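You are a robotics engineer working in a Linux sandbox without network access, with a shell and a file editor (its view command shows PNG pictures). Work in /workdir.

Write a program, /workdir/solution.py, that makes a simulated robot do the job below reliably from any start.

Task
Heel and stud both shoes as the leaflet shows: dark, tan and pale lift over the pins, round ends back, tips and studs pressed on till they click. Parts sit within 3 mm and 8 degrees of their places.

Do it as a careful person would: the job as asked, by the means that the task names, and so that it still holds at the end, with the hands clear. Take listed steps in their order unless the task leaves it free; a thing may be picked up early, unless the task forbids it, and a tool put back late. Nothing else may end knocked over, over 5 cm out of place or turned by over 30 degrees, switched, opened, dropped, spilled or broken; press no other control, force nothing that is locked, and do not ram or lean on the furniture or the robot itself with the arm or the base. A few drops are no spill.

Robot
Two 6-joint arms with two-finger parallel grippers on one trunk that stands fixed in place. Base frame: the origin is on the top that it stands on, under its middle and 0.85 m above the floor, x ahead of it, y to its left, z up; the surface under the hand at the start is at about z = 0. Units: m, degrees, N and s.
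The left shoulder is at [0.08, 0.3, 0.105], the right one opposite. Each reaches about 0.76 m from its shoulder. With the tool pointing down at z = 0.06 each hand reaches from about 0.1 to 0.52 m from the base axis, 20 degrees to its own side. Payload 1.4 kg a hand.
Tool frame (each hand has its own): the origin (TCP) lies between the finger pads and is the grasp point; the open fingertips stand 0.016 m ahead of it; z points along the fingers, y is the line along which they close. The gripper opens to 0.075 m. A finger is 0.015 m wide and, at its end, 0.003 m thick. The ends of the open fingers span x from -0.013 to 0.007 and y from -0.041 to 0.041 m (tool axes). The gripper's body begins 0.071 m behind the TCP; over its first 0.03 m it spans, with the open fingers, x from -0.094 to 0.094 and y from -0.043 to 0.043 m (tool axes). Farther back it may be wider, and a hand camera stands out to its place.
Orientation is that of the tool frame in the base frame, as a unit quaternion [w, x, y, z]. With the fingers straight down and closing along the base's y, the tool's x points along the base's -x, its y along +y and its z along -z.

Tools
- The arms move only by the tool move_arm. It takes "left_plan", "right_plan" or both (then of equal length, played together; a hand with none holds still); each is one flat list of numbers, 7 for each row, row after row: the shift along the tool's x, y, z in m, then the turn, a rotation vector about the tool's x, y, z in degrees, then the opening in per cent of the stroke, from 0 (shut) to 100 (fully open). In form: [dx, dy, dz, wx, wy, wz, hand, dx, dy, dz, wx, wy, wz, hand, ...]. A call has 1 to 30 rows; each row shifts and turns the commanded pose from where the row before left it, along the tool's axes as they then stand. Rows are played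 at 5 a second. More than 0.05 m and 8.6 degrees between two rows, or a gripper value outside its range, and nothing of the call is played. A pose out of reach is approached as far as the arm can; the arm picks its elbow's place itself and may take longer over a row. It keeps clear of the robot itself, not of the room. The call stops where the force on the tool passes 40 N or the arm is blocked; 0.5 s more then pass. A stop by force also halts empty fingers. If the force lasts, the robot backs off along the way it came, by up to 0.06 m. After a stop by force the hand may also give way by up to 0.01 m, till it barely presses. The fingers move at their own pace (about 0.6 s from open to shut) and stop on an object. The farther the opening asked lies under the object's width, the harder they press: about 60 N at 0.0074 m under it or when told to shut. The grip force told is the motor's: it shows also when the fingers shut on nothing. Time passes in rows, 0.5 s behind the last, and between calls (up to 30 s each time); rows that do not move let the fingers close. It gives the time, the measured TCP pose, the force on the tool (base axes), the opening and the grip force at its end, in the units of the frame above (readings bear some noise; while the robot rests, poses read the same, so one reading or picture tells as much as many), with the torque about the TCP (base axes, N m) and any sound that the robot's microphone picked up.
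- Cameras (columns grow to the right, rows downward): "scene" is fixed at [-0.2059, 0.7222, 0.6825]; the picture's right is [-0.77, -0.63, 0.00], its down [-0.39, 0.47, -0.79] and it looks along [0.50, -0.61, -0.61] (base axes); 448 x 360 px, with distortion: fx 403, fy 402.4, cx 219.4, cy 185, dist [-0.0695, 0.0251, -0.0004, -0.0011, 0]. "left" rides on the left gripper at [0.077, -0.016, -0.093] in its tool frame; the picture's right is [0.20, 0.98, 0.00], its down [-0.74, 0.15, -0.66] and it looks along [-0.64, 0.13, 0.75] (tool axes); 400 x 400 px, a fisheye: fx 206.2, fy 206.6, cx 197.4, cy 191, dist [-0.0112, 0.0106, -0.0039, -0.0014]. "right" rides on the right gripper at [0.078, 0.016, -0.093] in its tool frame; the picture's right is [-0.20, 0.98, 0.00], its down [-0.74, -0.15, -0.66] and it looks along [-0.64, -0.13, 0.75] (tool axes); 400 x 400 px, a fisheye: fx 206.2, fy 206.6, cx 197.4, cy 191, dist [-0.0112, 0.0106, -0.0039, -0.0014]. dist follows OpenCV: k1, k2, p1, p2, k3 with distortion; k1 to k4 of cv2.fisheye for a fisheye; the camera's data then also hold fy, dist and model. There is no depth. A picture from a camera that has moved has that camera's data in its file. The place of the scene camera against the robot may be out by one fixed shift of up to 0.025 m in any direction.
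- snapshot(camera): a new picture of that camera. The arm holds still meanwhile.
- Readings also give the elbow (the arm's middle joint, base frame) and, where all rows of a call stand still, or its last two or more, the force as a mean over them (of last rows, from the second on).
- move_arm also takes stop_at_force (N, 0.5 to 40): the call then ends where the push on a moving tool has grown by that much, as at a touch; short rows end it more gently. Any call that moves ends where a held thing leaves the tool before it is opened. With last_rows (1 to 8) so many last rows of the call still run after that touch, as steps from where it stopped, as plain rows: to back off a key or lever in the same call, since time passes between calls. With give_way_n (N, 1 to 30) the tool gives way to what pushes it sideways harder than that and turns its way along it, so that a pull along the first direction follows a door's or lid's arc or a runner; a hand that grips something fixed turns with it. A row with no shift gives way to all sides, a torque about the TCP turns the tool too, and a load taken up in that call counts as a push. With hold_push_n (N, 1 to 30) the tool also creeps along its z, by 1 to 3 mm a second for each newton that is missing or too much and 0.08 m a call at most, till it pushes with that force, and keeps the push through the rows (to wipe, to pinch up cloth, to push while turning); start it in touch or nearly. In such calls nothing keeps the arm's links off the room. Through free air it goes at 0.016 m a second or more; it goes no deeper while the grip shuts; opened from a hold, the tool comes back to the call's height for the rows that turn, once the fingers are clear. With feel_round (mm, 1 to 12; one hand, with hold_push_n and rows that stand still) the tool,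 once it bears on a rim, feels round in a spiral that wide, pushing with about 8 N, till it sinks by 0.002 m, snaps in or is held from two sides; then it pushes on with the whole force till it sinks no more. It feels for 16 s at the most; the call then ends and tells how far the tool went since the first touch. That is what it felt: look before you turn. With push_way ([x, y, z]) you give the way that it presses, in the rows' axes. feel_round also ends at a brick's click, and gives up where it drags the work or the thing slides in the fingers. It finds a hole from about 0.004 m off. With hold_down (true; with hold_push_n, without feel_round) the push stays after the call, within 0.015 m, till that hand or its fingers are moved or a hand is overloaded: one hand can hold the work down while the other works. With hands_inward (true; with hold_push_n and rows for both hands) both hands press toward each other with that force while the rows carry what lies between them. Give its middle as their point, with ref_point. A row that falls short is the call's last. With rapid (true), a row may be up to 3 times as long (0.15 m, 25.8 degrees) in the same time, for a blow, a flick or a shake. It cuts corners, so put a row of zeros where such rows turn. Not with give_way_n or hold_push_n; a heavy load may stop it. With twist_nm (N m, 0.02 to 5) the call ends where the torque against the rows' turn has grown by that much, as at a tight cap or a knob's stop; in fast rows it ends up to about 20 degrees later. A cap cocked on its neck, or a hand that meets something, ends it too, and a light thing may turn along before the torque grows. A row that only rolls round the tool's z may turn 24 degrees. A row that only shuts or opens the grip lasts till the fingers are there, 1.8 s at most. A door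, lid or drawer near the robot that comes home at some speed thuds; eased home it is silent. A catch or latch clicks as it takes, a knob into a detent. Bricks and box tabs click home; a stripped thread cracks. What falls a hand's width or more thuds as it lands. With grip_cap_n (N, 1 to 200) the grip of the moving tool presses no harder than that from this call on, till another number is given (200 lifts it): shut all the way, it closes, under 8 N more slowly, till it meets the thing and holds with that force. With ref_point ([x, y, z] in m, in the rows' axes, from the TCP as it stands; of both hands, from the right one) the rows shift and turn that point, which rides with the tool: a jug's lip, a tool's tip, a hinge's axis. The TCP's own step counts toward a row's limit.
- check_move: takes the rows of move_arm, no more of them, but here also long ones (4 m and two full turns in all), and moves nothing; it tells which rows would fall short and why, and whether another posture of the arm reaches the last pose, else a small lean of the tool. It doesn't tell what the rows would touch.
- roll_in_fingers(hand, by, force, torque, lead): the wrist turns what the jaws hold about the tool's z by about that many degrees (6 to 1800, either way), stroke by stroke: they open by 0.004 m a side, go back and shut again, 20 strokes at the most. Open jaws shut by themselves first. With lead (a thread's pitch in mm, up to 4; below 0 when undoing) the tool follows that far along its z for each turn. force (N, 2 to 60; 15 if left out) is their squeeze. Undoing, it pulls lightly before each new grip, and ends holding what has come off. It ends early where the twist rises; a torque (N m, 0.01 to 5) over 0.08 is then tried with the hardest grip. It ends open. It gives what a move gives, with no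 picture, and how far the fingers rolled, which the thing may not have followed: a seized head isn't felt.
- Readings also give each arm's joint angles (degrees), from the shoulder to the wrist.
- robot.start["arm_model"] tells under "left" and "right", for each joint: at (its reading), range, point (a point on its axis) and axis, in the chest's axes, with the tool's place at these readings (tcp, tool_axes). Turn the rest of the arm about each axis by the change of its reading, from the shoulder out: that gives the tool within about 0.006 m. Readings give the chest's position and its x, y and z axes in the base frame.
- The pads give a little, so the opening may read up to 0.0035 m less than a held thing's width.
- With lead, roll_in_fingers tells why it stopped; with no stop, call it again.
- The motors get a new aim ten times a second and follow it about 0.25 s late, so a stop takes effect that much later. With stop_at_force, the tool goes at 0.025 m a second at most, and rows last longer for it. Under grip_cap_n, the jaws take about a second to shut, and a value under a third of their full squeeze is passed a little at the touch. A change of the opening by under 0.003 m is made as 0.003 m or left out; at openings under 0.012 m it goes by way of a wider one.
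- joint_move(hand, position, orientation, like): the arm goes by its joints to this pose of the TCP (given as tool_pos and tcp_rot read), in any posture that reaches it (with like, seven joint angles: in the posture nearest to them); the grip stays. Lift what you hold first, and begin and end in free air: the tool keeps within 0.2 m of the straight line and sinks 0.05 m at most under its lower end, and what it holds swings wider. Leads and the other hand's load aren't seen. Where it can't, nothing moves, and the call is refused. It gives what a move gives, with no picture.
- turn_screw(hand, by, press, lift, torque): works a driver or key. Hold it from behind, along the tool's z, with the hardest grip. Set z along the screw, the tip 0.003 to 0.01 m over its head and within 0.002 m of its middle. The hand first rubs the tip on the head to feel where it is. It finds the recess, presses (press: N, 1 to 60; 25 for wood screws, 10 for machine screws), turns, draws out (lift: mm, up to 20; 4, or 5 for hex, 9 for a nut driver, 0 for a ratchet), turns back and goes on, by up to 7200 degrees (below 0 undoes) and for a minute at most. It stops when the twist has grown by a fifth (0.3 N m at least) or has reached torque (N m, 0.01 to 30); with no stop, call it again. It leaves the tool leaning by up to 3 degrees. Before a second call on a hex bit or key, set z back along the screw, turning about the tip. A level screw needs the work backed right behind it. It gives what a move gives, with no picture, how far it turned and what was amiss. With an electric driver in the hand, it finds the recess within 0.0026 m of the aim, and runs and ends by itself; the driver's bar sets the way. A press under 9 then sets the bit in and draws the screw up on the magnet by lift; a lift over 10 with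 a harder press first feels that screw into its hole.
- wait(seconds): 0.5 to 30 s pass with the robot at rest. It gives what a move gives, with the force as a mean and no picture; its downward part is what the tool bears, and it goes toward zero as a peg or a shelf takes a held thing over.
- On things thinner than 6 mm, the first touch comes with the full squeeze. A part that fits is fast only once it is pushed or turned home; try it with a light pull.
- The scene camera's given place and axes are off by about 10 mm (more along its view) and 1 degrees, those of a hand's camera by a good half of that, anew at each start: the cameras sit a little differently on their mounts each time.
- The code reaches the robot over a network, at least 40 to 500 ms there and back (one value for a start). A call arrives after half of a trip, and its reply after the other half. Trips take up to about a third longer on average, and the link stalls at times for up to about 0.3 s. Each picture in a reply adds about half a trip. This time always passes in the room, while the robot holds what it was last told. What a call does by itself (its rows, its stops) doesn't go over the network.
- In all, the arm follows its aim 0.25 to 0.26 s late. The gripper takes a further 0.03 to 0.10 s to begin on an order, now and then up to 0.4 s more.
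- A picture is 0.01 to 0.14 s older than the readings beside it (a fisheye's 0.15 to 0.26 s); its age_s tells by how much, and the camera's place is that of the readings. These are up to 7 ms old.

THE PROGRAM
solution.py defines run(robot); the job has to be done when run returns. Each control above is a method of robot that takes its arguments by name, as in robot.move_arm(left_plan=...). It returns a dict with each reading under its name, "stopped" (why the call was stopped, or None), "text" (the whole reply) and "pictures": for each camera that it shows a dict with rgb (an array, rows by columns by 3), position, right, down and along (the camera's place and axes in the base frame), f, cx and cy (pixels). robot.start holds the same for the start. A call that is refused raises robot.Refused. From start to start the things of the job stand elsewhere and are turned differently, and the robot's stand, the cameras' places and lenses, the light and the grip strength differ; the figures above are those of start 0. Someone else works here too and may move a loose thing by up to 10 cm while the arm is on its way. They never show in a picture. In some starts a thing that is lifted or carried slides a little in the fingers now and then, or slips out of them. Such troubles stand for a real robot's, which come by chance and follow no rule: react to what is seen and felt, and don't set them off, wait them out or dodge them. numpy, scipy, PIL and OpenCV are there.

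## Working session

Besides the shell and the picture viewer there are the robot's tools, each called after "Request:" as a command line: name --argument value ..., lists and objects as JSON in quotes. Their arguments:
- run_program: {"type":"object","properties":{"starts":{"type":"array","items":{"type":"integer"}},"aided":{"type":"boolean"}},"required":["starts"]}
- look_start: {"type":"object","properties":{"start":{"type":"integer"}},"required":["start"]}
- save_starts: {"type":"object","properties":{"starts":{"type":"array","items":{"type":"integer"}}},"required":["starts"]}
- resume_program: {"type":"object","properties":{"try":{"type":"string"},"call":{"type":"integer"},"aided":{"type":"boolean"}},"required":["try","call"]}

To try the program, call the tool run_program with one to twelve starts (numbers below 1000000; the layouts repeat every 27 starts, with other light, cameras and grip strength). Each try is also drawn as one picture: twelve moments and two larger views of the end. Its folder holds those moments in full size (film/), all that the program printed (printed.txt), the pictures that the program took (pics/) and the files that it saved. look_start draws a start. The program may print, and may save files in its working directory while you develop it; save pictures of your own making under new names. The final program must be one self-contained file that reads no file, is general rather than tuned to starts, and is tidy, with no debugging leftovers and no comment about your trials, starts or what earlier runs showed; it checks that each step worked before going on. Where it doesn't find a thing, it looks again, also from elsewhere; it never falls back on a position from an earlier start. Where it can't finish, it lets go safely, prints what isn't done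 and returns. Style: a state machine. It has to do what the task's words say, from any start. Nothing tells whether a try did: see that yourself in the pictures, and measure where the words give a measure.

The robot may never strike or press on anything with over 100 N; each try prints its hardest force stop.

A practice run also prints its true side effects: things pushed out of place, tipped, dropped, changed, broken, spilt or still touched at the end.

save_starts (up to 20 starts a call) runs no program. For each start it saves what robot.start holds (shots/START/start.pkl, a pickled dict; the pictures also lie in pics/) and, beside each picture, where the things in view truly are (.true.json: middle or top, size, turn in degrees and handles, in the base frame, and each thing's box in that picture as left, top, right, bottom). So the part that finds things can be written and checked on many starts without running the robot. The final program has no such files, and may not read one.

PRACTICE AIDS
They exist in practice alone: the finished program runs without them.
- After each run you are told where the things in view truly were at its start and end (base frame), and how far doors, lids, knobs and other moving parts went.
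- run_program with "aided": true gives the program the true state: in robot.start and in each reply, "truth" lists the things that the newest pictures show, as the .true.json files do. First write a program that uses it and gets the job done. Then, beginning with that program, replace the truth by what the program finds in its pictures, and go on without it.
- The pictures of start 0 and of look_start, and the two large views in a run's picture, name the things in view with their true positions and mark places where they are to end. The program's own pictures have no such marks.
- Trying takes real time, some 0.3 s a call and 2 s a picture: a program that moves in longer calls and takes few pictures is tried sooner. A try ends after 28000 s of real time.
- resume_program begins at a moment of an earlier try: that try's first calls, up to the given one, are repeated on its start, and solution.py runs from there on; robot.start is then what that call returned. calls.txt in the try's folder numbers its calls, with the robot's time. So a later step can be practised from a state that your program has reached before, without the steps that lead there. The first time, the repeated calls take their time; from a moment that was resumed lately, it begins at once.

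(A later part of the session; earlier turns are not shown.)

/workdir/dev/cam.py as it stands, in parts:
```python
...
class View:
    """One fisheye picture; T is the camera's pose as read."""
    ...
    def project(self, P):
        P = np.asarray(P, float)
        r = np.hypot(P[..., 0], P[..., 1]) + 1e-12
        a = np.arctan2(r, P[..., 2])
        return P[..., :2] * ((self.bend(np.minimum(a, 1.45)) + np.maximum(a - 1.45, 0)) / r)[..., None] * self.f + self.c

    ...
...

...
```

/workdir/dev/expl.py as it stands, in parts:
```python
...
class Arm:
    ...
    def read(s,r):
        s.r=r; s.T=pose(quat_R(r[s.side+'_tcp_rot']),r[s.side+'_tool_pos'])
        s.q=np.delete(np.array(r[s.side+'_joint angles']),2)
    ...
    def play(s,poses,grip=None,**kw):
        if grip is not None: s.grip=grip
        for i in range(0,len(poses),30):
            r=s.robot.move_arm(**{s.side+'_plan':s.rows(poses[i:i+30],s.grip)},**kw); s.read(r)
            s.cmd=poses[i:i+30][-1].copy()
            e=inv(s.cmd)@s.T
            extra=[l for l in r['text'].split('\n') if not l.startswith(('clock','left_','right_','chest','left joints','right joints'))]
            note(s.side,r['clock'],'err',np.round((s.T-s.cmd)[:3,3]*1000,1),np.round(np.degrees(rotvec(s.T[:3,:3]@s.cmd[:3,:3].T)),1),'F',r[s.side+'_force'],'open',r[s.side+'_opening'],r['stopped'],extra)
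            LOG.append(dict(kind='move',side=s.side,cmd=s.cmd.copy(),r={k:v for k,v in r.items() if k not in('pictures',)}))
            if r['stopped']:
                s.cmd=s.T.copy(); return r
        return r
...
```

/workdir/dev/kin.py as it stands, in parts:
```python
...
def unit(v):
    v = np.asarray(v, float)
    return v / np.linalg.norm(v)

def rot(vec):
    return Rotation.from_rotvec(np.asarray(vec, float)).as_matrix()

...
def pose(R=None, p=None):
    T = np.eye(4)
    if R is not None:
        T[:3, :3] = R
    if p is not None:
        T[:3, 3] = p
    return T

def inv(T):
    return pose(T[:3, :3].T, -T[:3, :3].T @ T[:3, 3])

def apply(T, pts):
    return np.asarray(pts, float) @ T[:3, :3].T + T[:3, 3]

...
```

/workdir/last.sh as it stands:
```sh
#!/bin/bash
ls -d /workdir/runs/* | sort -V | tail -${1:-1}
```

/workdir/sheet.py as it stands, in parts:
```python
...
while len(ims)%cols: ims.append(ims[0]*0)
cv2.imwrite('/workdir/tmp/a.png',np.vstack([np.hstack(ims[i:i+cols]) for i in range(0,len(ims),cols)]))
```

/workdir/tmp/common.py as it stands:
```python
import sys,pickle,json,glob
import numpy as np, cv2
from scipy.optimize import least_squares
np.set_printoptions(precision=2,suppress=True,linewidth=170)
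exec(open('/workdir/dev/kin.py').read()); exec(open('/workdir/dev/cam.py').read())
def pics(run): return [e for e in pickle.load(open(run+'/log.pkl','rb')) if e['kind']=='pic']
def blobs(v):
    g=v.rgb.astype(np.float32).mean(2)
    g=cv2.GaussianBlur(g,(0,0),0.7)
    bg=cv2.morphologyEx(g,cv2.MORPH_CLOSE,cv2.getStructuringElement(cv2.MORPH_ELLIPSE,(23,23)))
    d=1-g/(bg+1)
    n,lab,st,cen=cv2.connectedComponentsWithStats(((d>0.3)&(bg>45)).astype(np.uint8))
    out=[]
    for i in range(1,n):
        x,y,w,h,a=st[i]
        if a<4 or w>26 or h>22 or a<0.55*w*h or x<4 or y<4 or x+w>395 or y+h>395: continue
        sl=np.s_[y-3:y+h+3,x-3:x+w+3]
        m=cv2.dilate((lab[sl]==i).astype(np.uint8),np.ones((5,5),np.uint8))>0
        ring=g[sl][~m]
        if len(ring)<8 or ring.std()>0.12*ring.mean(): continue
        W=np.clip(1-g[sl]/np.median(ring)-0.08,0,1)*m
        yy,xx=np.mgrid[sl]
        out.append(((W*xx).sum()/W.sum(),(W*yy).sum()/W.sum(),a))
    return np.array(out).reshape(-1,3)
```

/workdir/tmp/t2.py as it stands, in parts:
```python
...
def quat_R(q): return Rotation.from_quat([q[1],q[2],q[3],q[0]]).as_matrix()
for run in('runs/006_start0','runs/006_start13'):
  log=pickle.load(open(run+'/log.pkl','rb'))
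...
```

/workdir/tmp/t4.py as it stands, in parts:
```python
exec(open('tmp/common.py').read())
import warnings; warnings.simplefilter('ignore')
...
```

```bash
cd /workdir; python3 tmp/t4.py $(./last.sh) | tr -s ' ' | sed 's/\[ /[/g'
```

```text
arrive 4 cmd [0. 0. 0.] read [-3.8 -5.9 1.2] true [-3.8 -5.9 1.2] lag [0.45 1.48 -1.95 0.29 0.07 -0.06]
wait 4 cmd [0. 0. 0.] read [-3.4 -4.7 0.8] true [-3.7 -5.4 0.9] lag [0.41 1.12 -1.49 0.19 0.05 -0.1 ]
wait 4 cmd [0. 0. 0.] read [-3.3 -4.6 0.8] true [-3.6 -5.3 1. ] lag [0.39 1.11 -1.47 0.18 0.04 -0.11]
wait 4 cmd [0. 0. 0.] read [-3.3 -4.5 0.9] true [-3.5 -5.1 0.9] lag [0.39 1.07 -1.39 0.14 0.03 -0.11]
wait 4 cmd [0. 0. 0.] read [-3.1 -4.5 0.9] true [-3.4 -5.2 1. ] lag [0.37 1.1 -1.45 0.2 0.04 -0.07]
zero 4 cmd [0. 0. 0.] read [-3.1 -4.4 0.9] true [-3.3 -5.1 1.1] lag [0.37 1.08 -1.4 0.18 0.04 -0.07]
zero 4 cmd [0. 0. 0.] read [-3. -4.3 1. ] true [-3.2 -5.1 1.2] lag [0.36 1.04 -1.32 0.14 0.04 -0.08]
zero 4 cmd [0. 0. 0.] read [-2.9 -4.2 1. ] true [-3.2 -5.1 1.3] lag [0.34 1. -1.26 0.12 0.02 -0.1 ]
y 4 cmd [1. -0. 0.] read [-2.4 -4.1 1. ] true [-2.8 -5.1 1.3] lag [0.44 1.02 -1.31 0.18 0.21 0.05]
y 4 cmd [2. -0. 0.] read [-0.8 -3.7 0.3] true [-1.1 -4.6 0.6] lag [0.34 0.88 -1.22 0.16 0.09 0.09]
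y 0 cmd [3. -0. 0.] read [0. -3.3 0.5] true [1.9 -2.8 1.5] lag [0.39 0.81 -1.11 0.18 0.26 0.25]
y 4 cmd [4. -0. 0.] read [1.5 -3.3 0.7] true [1.1 -4.1 1. ] lag [0.38 0.9 -1.23 0.28 0.4 0.35]
y 4 cmd [5. -0. 0.] read [3. -2.9 0.8] true [2.8 -3.8 0.9] lag [0.31 0.73 -0.93 0.13 0.39 0.39]
y 4 cmd [6. -0. 0.] read [3.4 -3. 0.9] true [3.4 -3.9 1. ] lag [0.39 0.8 -1.02 0.19 0.45 0.51]
y 4 cmd [7. -0. 0.] read [4.5 -3. 1. ] true [4.3 -3.6 0.8] lag [0.38 0.82 -1.03 0.18 0.45 0.5 ]
y 4 cmd [6. -0. 0.] read [4.7 -3. 1. ] true [4.3 -3.5 0.7] lag [0.23 0.8 -1. 0.17 0.36 0.39]
y 4 cmd [5. -0. 0.] read [4.4 -3. 1.1] true [4.4 -3.5 0.8] lag [0.13 0.79 -0.96 0.14 0.3 0.31]
y 4 cmd [4. -0. 0.] read [3.4 -2.8 1. ] true [4.5 -3.5 1.1] lag [0.17 0.8 -1.03 0.24 0.36 0.16]
y 0 cmd [3. -0. 0.] read [3.5 -2.8 1.3] true [5.4 -2.3 2.3] lag [0.02 0.76 -0.89 0.14 0.27 0.04]
y 4 cmd [2. -0. 0.] read [3.1 -2.7 1.2] true [4.4 -3.5 1.4] lag [-0.05 0.74 -0.88 0.15 0.23 -0.02]
y 4 cmd [1. -0. 0.] read [2.1 -2.6 1.3] true [4.4 -3.4 1.4] lag [-0.09 0.66 -0.72 0.03 0.08 -0.11]
y 0 cmd [0. 0. 0.] read [1.7 -2.6 1.3] true [3.6 -2.1 2.3] lag [-0.15 0.86 -1.11 0.36 0.08 -0.17]
y 4 cmd [-1. 0. 0.] read [1.3 -2.4 1.4] true [3.8 -3.5 1.6] lag [-0.22 0.79 -0.96 0.3 0.03 -0.22]
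y 4 cmd [-2. 0. 0.] read [1.2 -2.4 1.4] true [3.6 -3.5 1.6] lag [-0.34 0.8 -0.99 0.33 -0.07 -0.41]
y 0 cmd [-3. 0. 0.] read [-0.7 -2.5 1.5] true [1.2 -2.1 2.5] lag [-0.27 0.73 -0.81 0.14 -0.14 -0.38]
y 4 cmd [-4. 0. 0.] read [-1.3 -2.5 1.4] true [1.1 -3.4 1.7] lag [-0.33 0.73 -0.83 0.16 -0.17 -0.42]
y 4 cmd [-5. 0. 0.] read [-3.2 -2.4 1.5] true [-0.8 -3.2 1.5] lag [-0.26 0.76 -0.9 0.24 -0.32 -0.41]
y 0 cmd [-4. 0. 0.] read [-3.1 -2.5 1.6] true [-1.2 -2. 2.6] lag [-0.15 0.77 -0.87 0.22 -0.24 -0.32]
y 4 cmd [-3. 0. 0.] read [-3.1 -1.9 1.7] true [-1. -2.7 2. ] lag [-0.02 0.59 -0.57 0.09 -0.17 -0.23]
y 4 cmd [-2. 0. 0.] read [-2.4 -1.9 2. ] true [-1. -2.6 2. ] lag [0.04 0.78 -0.87 0.36 -0.05 -0.04]
y 4 cmd [-1. 0. 0.] read [-2.1 -1.8 2. ] true [-1. -2.6 2. ] lag [0.13 0.75 -0.83 0.35 0.01 0.03]
y 4 cmd [0. 0. 0.] read [-1.1 -1.7 1.9] true [-1. -2.7 2.1] lag [0.15 0.57 -0.51 0.1 0.11 0.12]
f 4 cmd [-0. 1. 0.] read [-1.3 -1.6 1.7] true [-0.9 -2.5 2. ] lag [0.18 0.86 -1.02 0.32 0.13 0.14]
f 4 cmd [-0. 2. 0.] read [-1.1 -0.2 2.2] true [-1. -0.7 2.2] lag [0.14 1.11 -1.44 0.78 0.07 0.09]
f 4 cmd [-0. 3. 0.] read [-0.8 0.2 1.5] true [-0.8 0.7 2.1] lag [0.08 1.12 -1.55 0.7 -0.02 -0. ]
f 4 cmd [-0. 4. 0.] read [-1.3 2.8 3.4] true [-0.8 2.2 3.1] lag [0.15 1.03 -1.16 0.82 0.06 0.1 ]
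f 4 cmd [-0. 5. 0.] read [-0.9 3.6 3.1] true [-0.7 3.3 3. ] lag [0.1 1.13 -1.39 0.95 0.03 0.06]
f 4 cmd [-0. 6. 0.] read [-1.1 4.3 3.6] true [-0.6 4.1 3.3] lag [0.13 1.16 -1.34 0.86 0.04 0.08]
f 0 cmd [-0. 7. 0.] read [-1.3 5.8 2.6] true [0.6 6.3 3.5] lag [0.16 1.12 -1.51 1.08 0.06 0.11]
f 4 cmd [-0. 6. 0.] read [-0.9 6.5 3. ] true [-0.5 6.2 2.6] lag [0.12 0.74 -0.87 0.97 0.07 0.06]
f 4 cmd [-0. 5. 0.] read [-0.9 6.4 3.1] true [-0.5 6.2 2.5] lag [0.12 0.43 -0.35 0.76 0.08 0.07]
f 4 cmd [-0. 4. 0.] read [-1. 5.4 1. ] true [-0.6 5.2 0.4] lag [0.12 0.08 -0.1 0.47 0.06 0.07]
f 0 cmd [-0. 3. 0.] read [-0.7 4. -2.4] true [1.3 4.5 -1.4] lag [0.1 -0.26 -0.1 0.24 0.08 0.02]
f 3 cmd [-0. 2. 0.] read [-0.8 3.8 -2.6] true [-0.3 3.5 -3.2] lag [0.07 -0.58 0.39 0.02 -0.02 0.03]
f 3 cmd [-0. 1. 0.] read [-0.8 1.9 -5.2] true [-0.2 1.5 -6.2] lag [0.1 -0.77 0.32 -0.26 0.05 0.07]
f 3 cmd [0. 0. 0.] read [-0.9 0.2 -6.2] true [-0.3 -0.5 -7.1] lag [0.12 -0.85 0.32 -0.46 0.06 0.02]
f 3 cmd [0. -1. 0.] read [-0.7 -0.5 -5.7] true [-0.2 -1.1 -6.4] lag [0.11 -0.72 0.15 -0.23 0.11 0.06]
f 3 cmd [0. -2. 0.] read [-1.1 -1.3 -5.6] true [-0.1 -1.6 -6.8] lag [0.12 -0.9 0.51 -0.49 0.01 0.04]
f 4 cmd [0. -3. 0.] read [-1.4 -3.3 -6.5] true [-0.3 -4. -7.2] lag [0.16 -0.53 -0.3 -0.06 0.03 0.08]
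f 4 cmd [0. -4. 0.] read [-1. -4.3 -6.6] true [-0.3 -5. -7.1] lag [0.11 -0.52 -0.33 -0.03 -0. 0.04]
f 4 cmd [0. -5. 0.] read [-1.1 -5.5 -6.6] true [-0.2 -6.1 -7.2] lag [0.12 -0.46 -0.43 0.01 0. 0.04]
f 4 cmd [0. -4. 0.] read [-0.8 -5.5 -6.8] true [-0.2 -6.1 -7.2] lag [0.09 -0.14 -0.97 0.23 -0.01 0.02]
f 4 cmd [0. -3. 0.] read [-0.9 -5.5 -6.8] true [-0.2 -5.9 -7.1] lag [0.1 0.15 -1.43 0.39 -0.01 0.03]
f 4 cmd [0. -2. 0.] read [-1.2 -4.8 -5.6] true [-0.2 -5.6 -5.7] lag [0.15 0.39 -1.61 0.51 0.07 0.11]
f 4 cmd [0. -1. 0.] read [-1.2 -2.8 -0.6] true [-0.5 -3.4 0.1] lag [0.16 0.81 -1.48 0.83 0.12 0.13]
f 0 cmd [0. 0. 0.] read [-0.5 -0.8 2.5] true [1.4 -0.3 3.4] lag [0.09 0.86 -1.05 0.8 0.13 0.18]
z 4 cmd [-0. 0. 1.] read [-1.7 -0.6 3.9] true [-0.4 -0.9 3.4] lag [0.2 0.89 -1.05 0.87 0.06 0.05]
z 4 cmd [-0. 0. 2.] read [-0.9 -0.5 5.1] true [-0.3 -1.1 5.1] lag [0.11 0.82 -0.88 0.75 0.03 0.07]
z 4 cmd [-0. 0. 3.] read [-0.8 -0.6 5.8] true [-0.2 -1.2 5.8] lag [0.1 0.88 -1.06 0.88 0.08 0.21]
z 4 cmd [-0. 0. 4.] read [-1.2 -0.8 6.1] true [-0.2 -1.5 6.1] lag [0.17 0.89 -1.2 0.9 0.13 0.09]
z 4 cmd [-0. 0. 5.] read [-0. -1.2 6.9] true [-0.1 -1.3 7.6] lag [-0. 1.2 -1.79 1.31 -0.02 0.04]
z 4 cmd [-0. 0. 6.] read [-0.9 -0.1 8.8] true [-0.1 -0.4 8.7] lag [0.13 0.97 -1.29 1.19 0.1 0.13]
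z 4 cmd [-0. 0. 7.] read [-0.6 -0.1 10.2] true [-0.1 -0.4 10.1] lag [0.09 0.95 -1.16 1.08 0.07 0.09]
z 0 cmd [-0. 0. 6.] read [-0.7 -0.1 10.4] true [1.2 0.4 11.2] lag [0.1 0.8 -0.64 0.71 0.08 0.1 ]
z 0 cmd [-0. 0. 5.] read [-0.9 -0.5 9.8] true [1. -0.1 10.7] lag [0.11 0.65 -0.21 0.25 0.03 0.07]
z 0 cmd [-0. 0. 4.] read [-0.6 -1.3 7.4] true [1.3 -0.8 8.3] lag [0.1 0.53 -0.18 -0.01 0.14 0.13]
z 4 cmd [-0. 0. 3.] read [-0.5 -1.3 7.2] true [-0. -1.8 7. ] lag [0.09 0.46 0.12 -0.24 0.13 0.12]
z 0 cmd [-0. 0. 2.] read [-0.5 -1.3 5. ] true [1.4 -0.8 6. ] lag [0.08 0.33 0.12 -0.29 0.07 0.06]
z 4 cmd [-0. 0. 1.] read [-0.6 -1.2 3.1] true [-0.2 -2. 2.7] lag [0.07 0.15 0.27 -0.43 0.06 0.16]
z 4 cmd [0. 0. 0.] read [-0.4 -1. 1. ] true [-0.1 -1.8 0.7] lag [0.07 0.09 0.15 -0.34 0.12 0.14]
z 3 cmd [0. 0. -1.] read [-0.1 -1.4 -4. ] true [0.2 -1.6 -4.6] lag [0.03 -0.01 -0.45 -0.07 0.06 0.06]
z 3 cmd [0. 0. -2.] read [-0.5 -1. -3.6] true [0.3 -1.2 -4.3] lag [0.05 -0.14 0.04 -0.34 0.02 0.1 ]
z 3 cmd [0. 0. -3.] read [-1. -0.8 -3.9] true [0.4 -0.9 -4.8] lag [0.13 -0.02 -0.07 -0.19 0.06 0.05]
z 3 cmd [0. 0. -4.] read [-0.4 -0.8 -6. ] true [0.4 -0.9 -6.9] lag [0.06 -0.28 0.22 -0.46 0.08 0.09]
z 3 cmd [0. 0. -5.] read [-0.7 -0.4 -6. ] true [0.3 -0.8 -6.7] lag [0.11 -0.28 0.38 -0.47 0.14 0.11]
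z 3 cmd [0. 0. -4.] read [-0.6 -0.5 -6.1] true [0.4 -0.7 -6.8] lag [0.09 -0.37 0.33 -0.49 0.09 0.1 ]
z 0 cmd [0. 0. -3.] read [-0.9 -0.8 -6. ] true [1. -0.3 -4.9] lag [0.13 -0.25 -0.05 -0.25 0.1 0.08]
z 3 cmd [0. 0. -2.] read [-1.2 -0.8 -6. ] true [0.4 -0.7 -6.8] lag [0.16 -0.17 -0.43 0.03 0.12 0.1 ]
z 3 cmd [0. 0. -1.] read [-0.6 -0.8 -5.8] true [0.4 -0.5 -6.8] lag [0.11 0.16 -1.21 0.67 0.14 0.11]
z 3 cmd [0. 0. 0.] read [-0.6 -0.7 -5.7] true [0.4 -0.6 -6.6] lag [0.1 0.22 -1.52 0.92 0.14 0.1 ]
dither0 3 cmd [0. 0. 0.] read [0.8 -0.7 -1.4] true [2.2 -0.9 -2. ] lag [-0.08 0.19 -0.58 0.27 -0.03 -0.13]
dither1 4 cmd [0. 0. 0.] read [0.1 -1.5 0.8] true [1.7 -2.4 0.9] lag [-0.11 0.58 -0.79 0.34 -0.29 0. ]
dither0 3 cmd [0. 0. 0.] read [0.5 -0. -3.9] true [1.5 -0.1 -4.4] lag [-0.07 -0.02 -0.76 0.49 -0.02 -0.01]
dither1 4 cmd [0. 0. 0.] read [-1.2 -1.2 3.6] true [-0.6 -1.9 3.3] lag [0.06 0.81 -0.68 0.44 -0.23 -0.06]
dither0 4 cmd [0. 0. 0.] read [0.1 -0.5 2.6] true [2.4 -0.8 2.2] lag [-0.09 0.34 -0.07 0.04 -0.22 0.06]
dither1 4 cmd [0. 0. 0.] read [0.1 -1.3 1.8] true [1.4 -1.7 1.5] lag [-0.05 0.74 -0.92 0.55 -0.11 0.06]
```

```bash
cd /workdir
cat >> dev/cam.py <<'E'

    @property
    def colour(self):
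        if not hasattr(self, '_colour'):
            self._colour = cv2.GaussianBlur(self.rgb.astype(np.float32), (0, 0), 0.6)
        return self._colour

    def sample(self, px, image=None):
        image = self.colour if image is None else image
        flat = np.asarray(px, np.float32).reshape(-1, 2)
        rows = -(-len(flat) // 1024)
        grid = np.resize(flat, (rows, 1024, 2))
        out = cv2.remap(image, grid, None, cv2.INTER_CUBIC, borderMode=cv2.BORDER_REPLICATE)
        return out.reshape(rows * 1024, -1)[:len(flat)].reshape(np.shape(px)[:-1] + image.shape[2:])

    def inside(self, px, border=4):
        h, w = self.rgb.shape[:2]
        return ((px[..., 0] > border) & (px[..., 0] < w - 1 - border) & (px[..., 1] > border)
                & (px[..., 1] < h - 1 - border) & (np.linalg.norm(px - self.c, axis=-1) < 1.07 * self.f[0] - border))

    def normals(self, P, outward):
        """Pixels and unit picture normals of edge points P whose edges run along `tangent`."""
        px = self.project(P)
        t = self.project(P + 1e-4 * outward) - px
        t /= np.linalg.norm(t, axis=-1, keepdims=True) + 1e-12
        return px, np.stack([t[:, 1], -t[:, 0]], -1)

    def edges(self, px, n, reach, tint=None):
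        """Offset along n and strength of the best edge near each pixel; tint picks a signed colour step."""
        t = np.arange(-reach - 1.5, reach + 1.6, 0.5)
        along = np.stack([-n[:, 1], n[:, 0]], -1)
        at = px[:, None, None] + t[None, :, None, None] * n[:, None, None] + np.array([-1.0, 0, 1])[:, None] * along[:, None, None]
        profile = self.sample(at).mean(2)
        step = profile[:, 4:] - profile[:, :-4]
        response = np.linalg.norm(step, axis=-1) / np.sqrt(3) if tint is None else step @ np.asarray(tint, np.float32)
        t, mid = t[3:-3], response[:, 1:-1]
        peak = (mid >= response[:, :-2]) & (mid > response[:, 2:]) & (mid > 0)
        score = np.where(peak, np.sqrt(np.maximum(mid, 0)) * np.exp(-0.5 * (t / (0.8 * reach)) ** 2), 0)
        k, i = score.argmax(1), np.arange(len(px))
        a, b, c = response[i, k], response[i, k + 1], response[i, k + 2]
        found = (score[i, k] > 0) & self.inside(px)
        return t[k] + 0.25 * (a - c) / np.minimum(a - 2 * b + c, -1e-6) * found, b * found
E
cat > tmp/t.py <<'E'
exec(open('tmp/common.py').read())
# nominal mount from resting pictures
for side in('left','right'):
    C=[inv(e['T'])@View(e['pic']).T for r in('runs/006_start0','runs/006_start13') for e in pics(r) if e['side']==side and e['tag']!='start']
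    R=Rotation.from_matrix([c[:3,:3] for c in C]); m=R.mean()
    print(side,np.mean([c[:3,3] for c in C],0)*1000,np.std([c[:3,3] for c in C],0)*1000,m.as_matrix().round(4).tolist(),np.degrees((R*m.inv()).as_rotvec().std(0)))
P=pics('runs/007_start13')
K={'left':np.array([-0.96,0.22,0.06,-2.77,-2.4,-7.53]),'right':np.array([-0.52,-0.1,-0.11,-4.28,4.56,-1.37])}
res=0.2; ims=[]
def ortho(e,X,a0):
    v=View(e['pic']); m=K[e['side']]; C=inv(e['T'])@v.T@pose(rot(np.radians(m[:3])),m[3:]/1000)
    im=v.sample(v.project(apply(inv(C),X/1000))).clip(0,255); im=(255*(im/255.)**.55).astype(np.uint8)[...,::-1].copy()
    for k in range(0,max(im.shape),50):
        im[::4,k:k+1]=255; im[k:k+1,::4]=255
        cv2.putText(im,str(int(a0+k*res)),(k+1,10),0,.35,(0,255,255)); cv2.putText(im,str(int(-70+k*res)),(1,k+11),0,.35,(0,255,255))
    return im
z=np.arange(-70,30,res)
for e,s in((P[31],1),(P[30],-1)):
    a=np.arange(-60,20,res); ims.append(ortho(e,np.stack(np.broadcast_arrays(a[None],s*37.5,z[:,None]),-1),-60))
    a=np.arange(-10,40,res)
    for sg in(1,-1): ims.append(ortho(e,np.stack(np.broadcast_arrays(7,sg*s*(37.5+a[None]),z[:,None]),-1),-10))
cv2.imwrite('tmp/a.png',np.hstack(ims))
E
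python3 tmp/t.py
```

```text
left [ 77.53 -15.89 -93.79] [0.35 0.45 0.23] [[0.2019, -0.7386, -0.6432], [0.9794, 0.1521, 0.1328], [-0.0003, -0.6568, 0.7541]] [0.06 0.07 0.05]
right [ 77.31  15.75 -93.82] [0.4  0.41 0.27] [[-0.2034, -0.7381, -0.6433], [0.9791, -0.1533, -0.1336], [-0.0001, -0.657, 0.7538]] [0.07 0.06 0.05]
```

View /workdir/tmp/a.png

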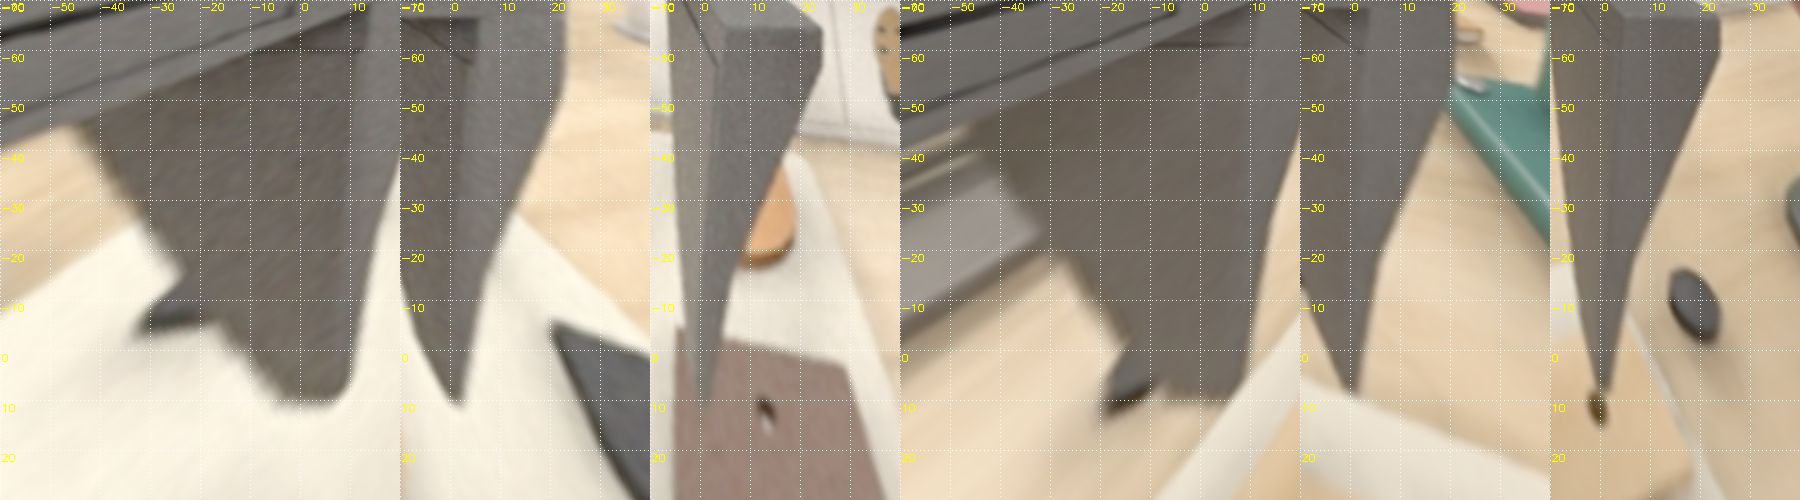

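```bash
cd /workdir; cat > tmp/fing.py <<'E'
exec(open('tmp/common.py').read())
def mount(side):
    s=1 if side=='left' else -1
    R=np.array([[.2026*s,-.7384,-.6432],[.9792,.1527*s,.1332*s],[0,-.6569,.754]]); u,_,v=np.linalg.svd(R)
    return pose(u@v,[.07742,-.01582*s,-.0938])
ZB=np.array([-34,-22,-10,2,11.]); ZF=np.array([-48,-38,-28,-18,-8,2,11.])
s0=np.r_[-34,-25,-17,-9.5,-4, 19,15,11,7,4.5,3,1.5, 5.0, 0.0]
def outline(s,o):
    zs=s[-1]; nodes=np.vstack([np.c_[s[:5],np.zeros(5),ZB+zs],np.c_[np.full(7,7.),s[5:12],ZF+zs][::-1]]); P=[];Tn=[]
    for a,b,n in zip(nodes,nodes[1:],[5]*4+[3]+[5]*6):
        for u in ((np.arange(n)+.5)/n): P.append(a+(b-a)*u); Tn.append(unit(b-a))
    P=np.array(P)+[0,o/2,0]; Tn=np.array(Tn)
    return np.vstack([P,P*[1,-1,1]])/1000,np.vstack([Tn,-Tn*[1,-1,1]])
items=[]
for st in range(27):
    d=pickle.load(open(f'shots/{st}/start.pkl','rb'))
    for side in('left','right'): items.append(((st,side),View(d['pictures'][side]),d[side+'_opening']*1000))
for e in pics('runs/007_start13'):
    if e['tag']=='self' and e['T'][2,3]<0.15: items.append(((13,e['side']),View(e['pic']),e['open']*1000))
keys=sorted(set(k for k,_,_ in items)); m={k:np.zeros(6) for k in keys}
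s0=np.r_[s0[:12],5.0]; s=s0.copy()
def Tc(k,mm): return inv(mount(k[1])@pose(rot(np.radians(mm[:3])),mm[3:]/1000))
def geom(k,v,o,s,mm):
    P,Tn=outline(s,o); T=Tc(k,mm); C=apply(T,P); px,n=v.normals(C,Tn@T[:3,:3].T)
    ok=np.ones(len(P),bool); h=len(P)//2; cy=inv(T)[1,3]*1000
    ok[:23]&=o/2-cy>8; ok[h:h+23]&=o/2+cy>8
    if o<10: ok[:23]=False; ok[h:h+23]=False
    return px,n,ok
# coarse shift
for k,v,o in items[:54]:
    px,n,ok=geom(k,v,o,s,m[k]); g=np.log(v.colour.mean(2)+10); best=[]
    for dx in range(-14,15):
        for dy in range(-14,15):
            p=px+[dx,dy]; best.append((np.clip(v.sample(p+SG*2*n,g)-v.sample(p-SG*2*n,g),-.3,.5).mean() if 'SG' in globals() else 0,dx,dy))
        if 'SG' not in globals():
            SG=np.sign(((px-px[:len(px)//2].mean(0))*n)[:len(px)//2].sum()); print('sign',SG)
    _,dx,dy=max(best); m[k][3:5]=-np.array([dx,dy])*0.6
from scipy.optimize._numdiff import approx_derivative
for it,reach in enumerate((6,5,4,3,2.5,2.5,2.5)):
    N=len(s)+6*len(keys); H=np.zeros((N,N)); g=np.zeros(N); rs=[]
    for k,v,o in items:
        px,n,ok=geom(k,v,o,s,m[k]); t,w=v.edges(px,n*SG,reach,np.ones(3)/3); ob=px+t[:,None]*n*SG
        ok&=w>15; f=lambda z:((geom(k,v,o,z[:len(s)],z[len(s):])[0]-ob)*n).sum(1)[ok]
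        z=np.r_[s,m[k]]; r=f(z); J=approx_derivative(f,z,abs_step=1e-3,method='2-point'); W=1/(1+(r/(reach/6))**2)/0.4**2
        idx=np.r_[np.arange(len(s)),len(s)+6*keys.index(k)+np.arange(6)]
        H[np.ix_(idx,idx)]+=J.T@(J*W[:,None]); g[idx]+=J.T@(W*r); rs.append(np.median(abs(r)))
    sg=np.r_[np.full(len(s),5 if it else .1),np.tile([.5,.5,.5,3,3,3],len(keys))]; z=np.r_[s-s0,np.concatenate([m[k] for k in keys])]
    C=np.linalg.inv(H+np.diag(sg**-2.)); dz=-C@(g+z/sg**2); s=s+dz[:len(s)]
    for i,k in enumerate(keys): m[k]+=dz[len(s)+6*i:len(s)+6*i+6]
    print(np.median(rs),np.max(rs),s)
M=np.array([m[k] for k in keys]); print('mean',M.mean(0),'std',M.std(0)); 
for k in ((0,'left'),(0,'right'),(13,'left'),(13,'right')):
    i=len(s)+6*keys.index(k); print(k,m[k],np.sqrt(np.diag(C)[i:i+6]))
ims=[]
for k,v,o in items[54:]:
    px,n,ok=geom(k,v,o,s,m[k]); im=cv2.resize(v.rgb[130:260,100:300,::-1],None,fx=2,fy=2,interpolation=cv2.INTER_CUBIC)
    for p in px[ok]: cv2.circle(im,tuple(((p-[100,130])*2+.5).round().astype(int).tolist()),0,(0,255,0))
    ims.append(im)
cv2.imwrite('tmp/a.png',np.vstack([np.hstack(ims[0:8:2]),np.hstack(ims[1:8:2])]))
E
python3 tmp/fing.py
```

```text
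sign 1.0
1.2790330070845748 2.7087358086956406 [-34.47 -25.99 -18.06  -9.74  -3.73  19.24  15.17  10.86   7.07   5.11   3.38   1.64   5.08]
0.28105486183963213 1.682934120268722 [-37.29 -28.73 -20.86 -11.4   -3.21  18.94  14.85  10.62   6.77   4.97   3.26   1.22   5.44]
0.1398961804786854 1.0193237056818676 [-38.04 -29.39 -21.41 -12.19  -3.19  18.91  14.79  10.59   6.67   4.9    3.22   1.08   4.93]
0.12880568578680068 0.8319078832771719 [-38.23 -29.59 -21.53 -12.32  -3.34  18.92  14.78  10.59   6.65   4.87   3.2    1.03   4.77]
0.12508722208257678 0.7864326909096551 [-38.28 -29.63 -21.54 -12.31  -3.37  18.95  14.81  10.63   6.66   4.88   3.21   1.03   4.73]
0.12297434359626619 0.7869544029130744 [-38.31 -29.64 -21.53 -12.29  -3.35  18.96  14.83  10.66   6.68   4.9    3.24   1.05   4.73]
0.11979498155261542 0.7859472334267446 [-38.32 -29.63 -21.53 -12.28  -3.32  18.96  14.83  10.67   6.7    4.91   3.25   1.06   4.74]
mean [0.19 0.13 0.1  0.58 0.98 0.86] std [0.31 0.36 0.38 3.42 2.9  6.74]
(0, 'left') [ 0.04  0.54 -0.02  0.96  3.55 -5.97] [0.16 0.29 0.13 0.77 0.4  0.39]
(0, 'right') [ 0.43  0.05  0.24  0.34  1.3  -2.31] [0.16 0.29 0.13 0.74 0.41 0.37]
(13, 'left') [ 0.37 -0.1  -0.13 -1.93 -1.01 -4.52] [0.13 0.08 0.05 0.2  0.37 0.34]
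(13, 'right') [-0.11 -0.1   0.17 -4.33  2.96  1.13] [0.1  0.07 0.04 0.16 0.32 0.33]
```

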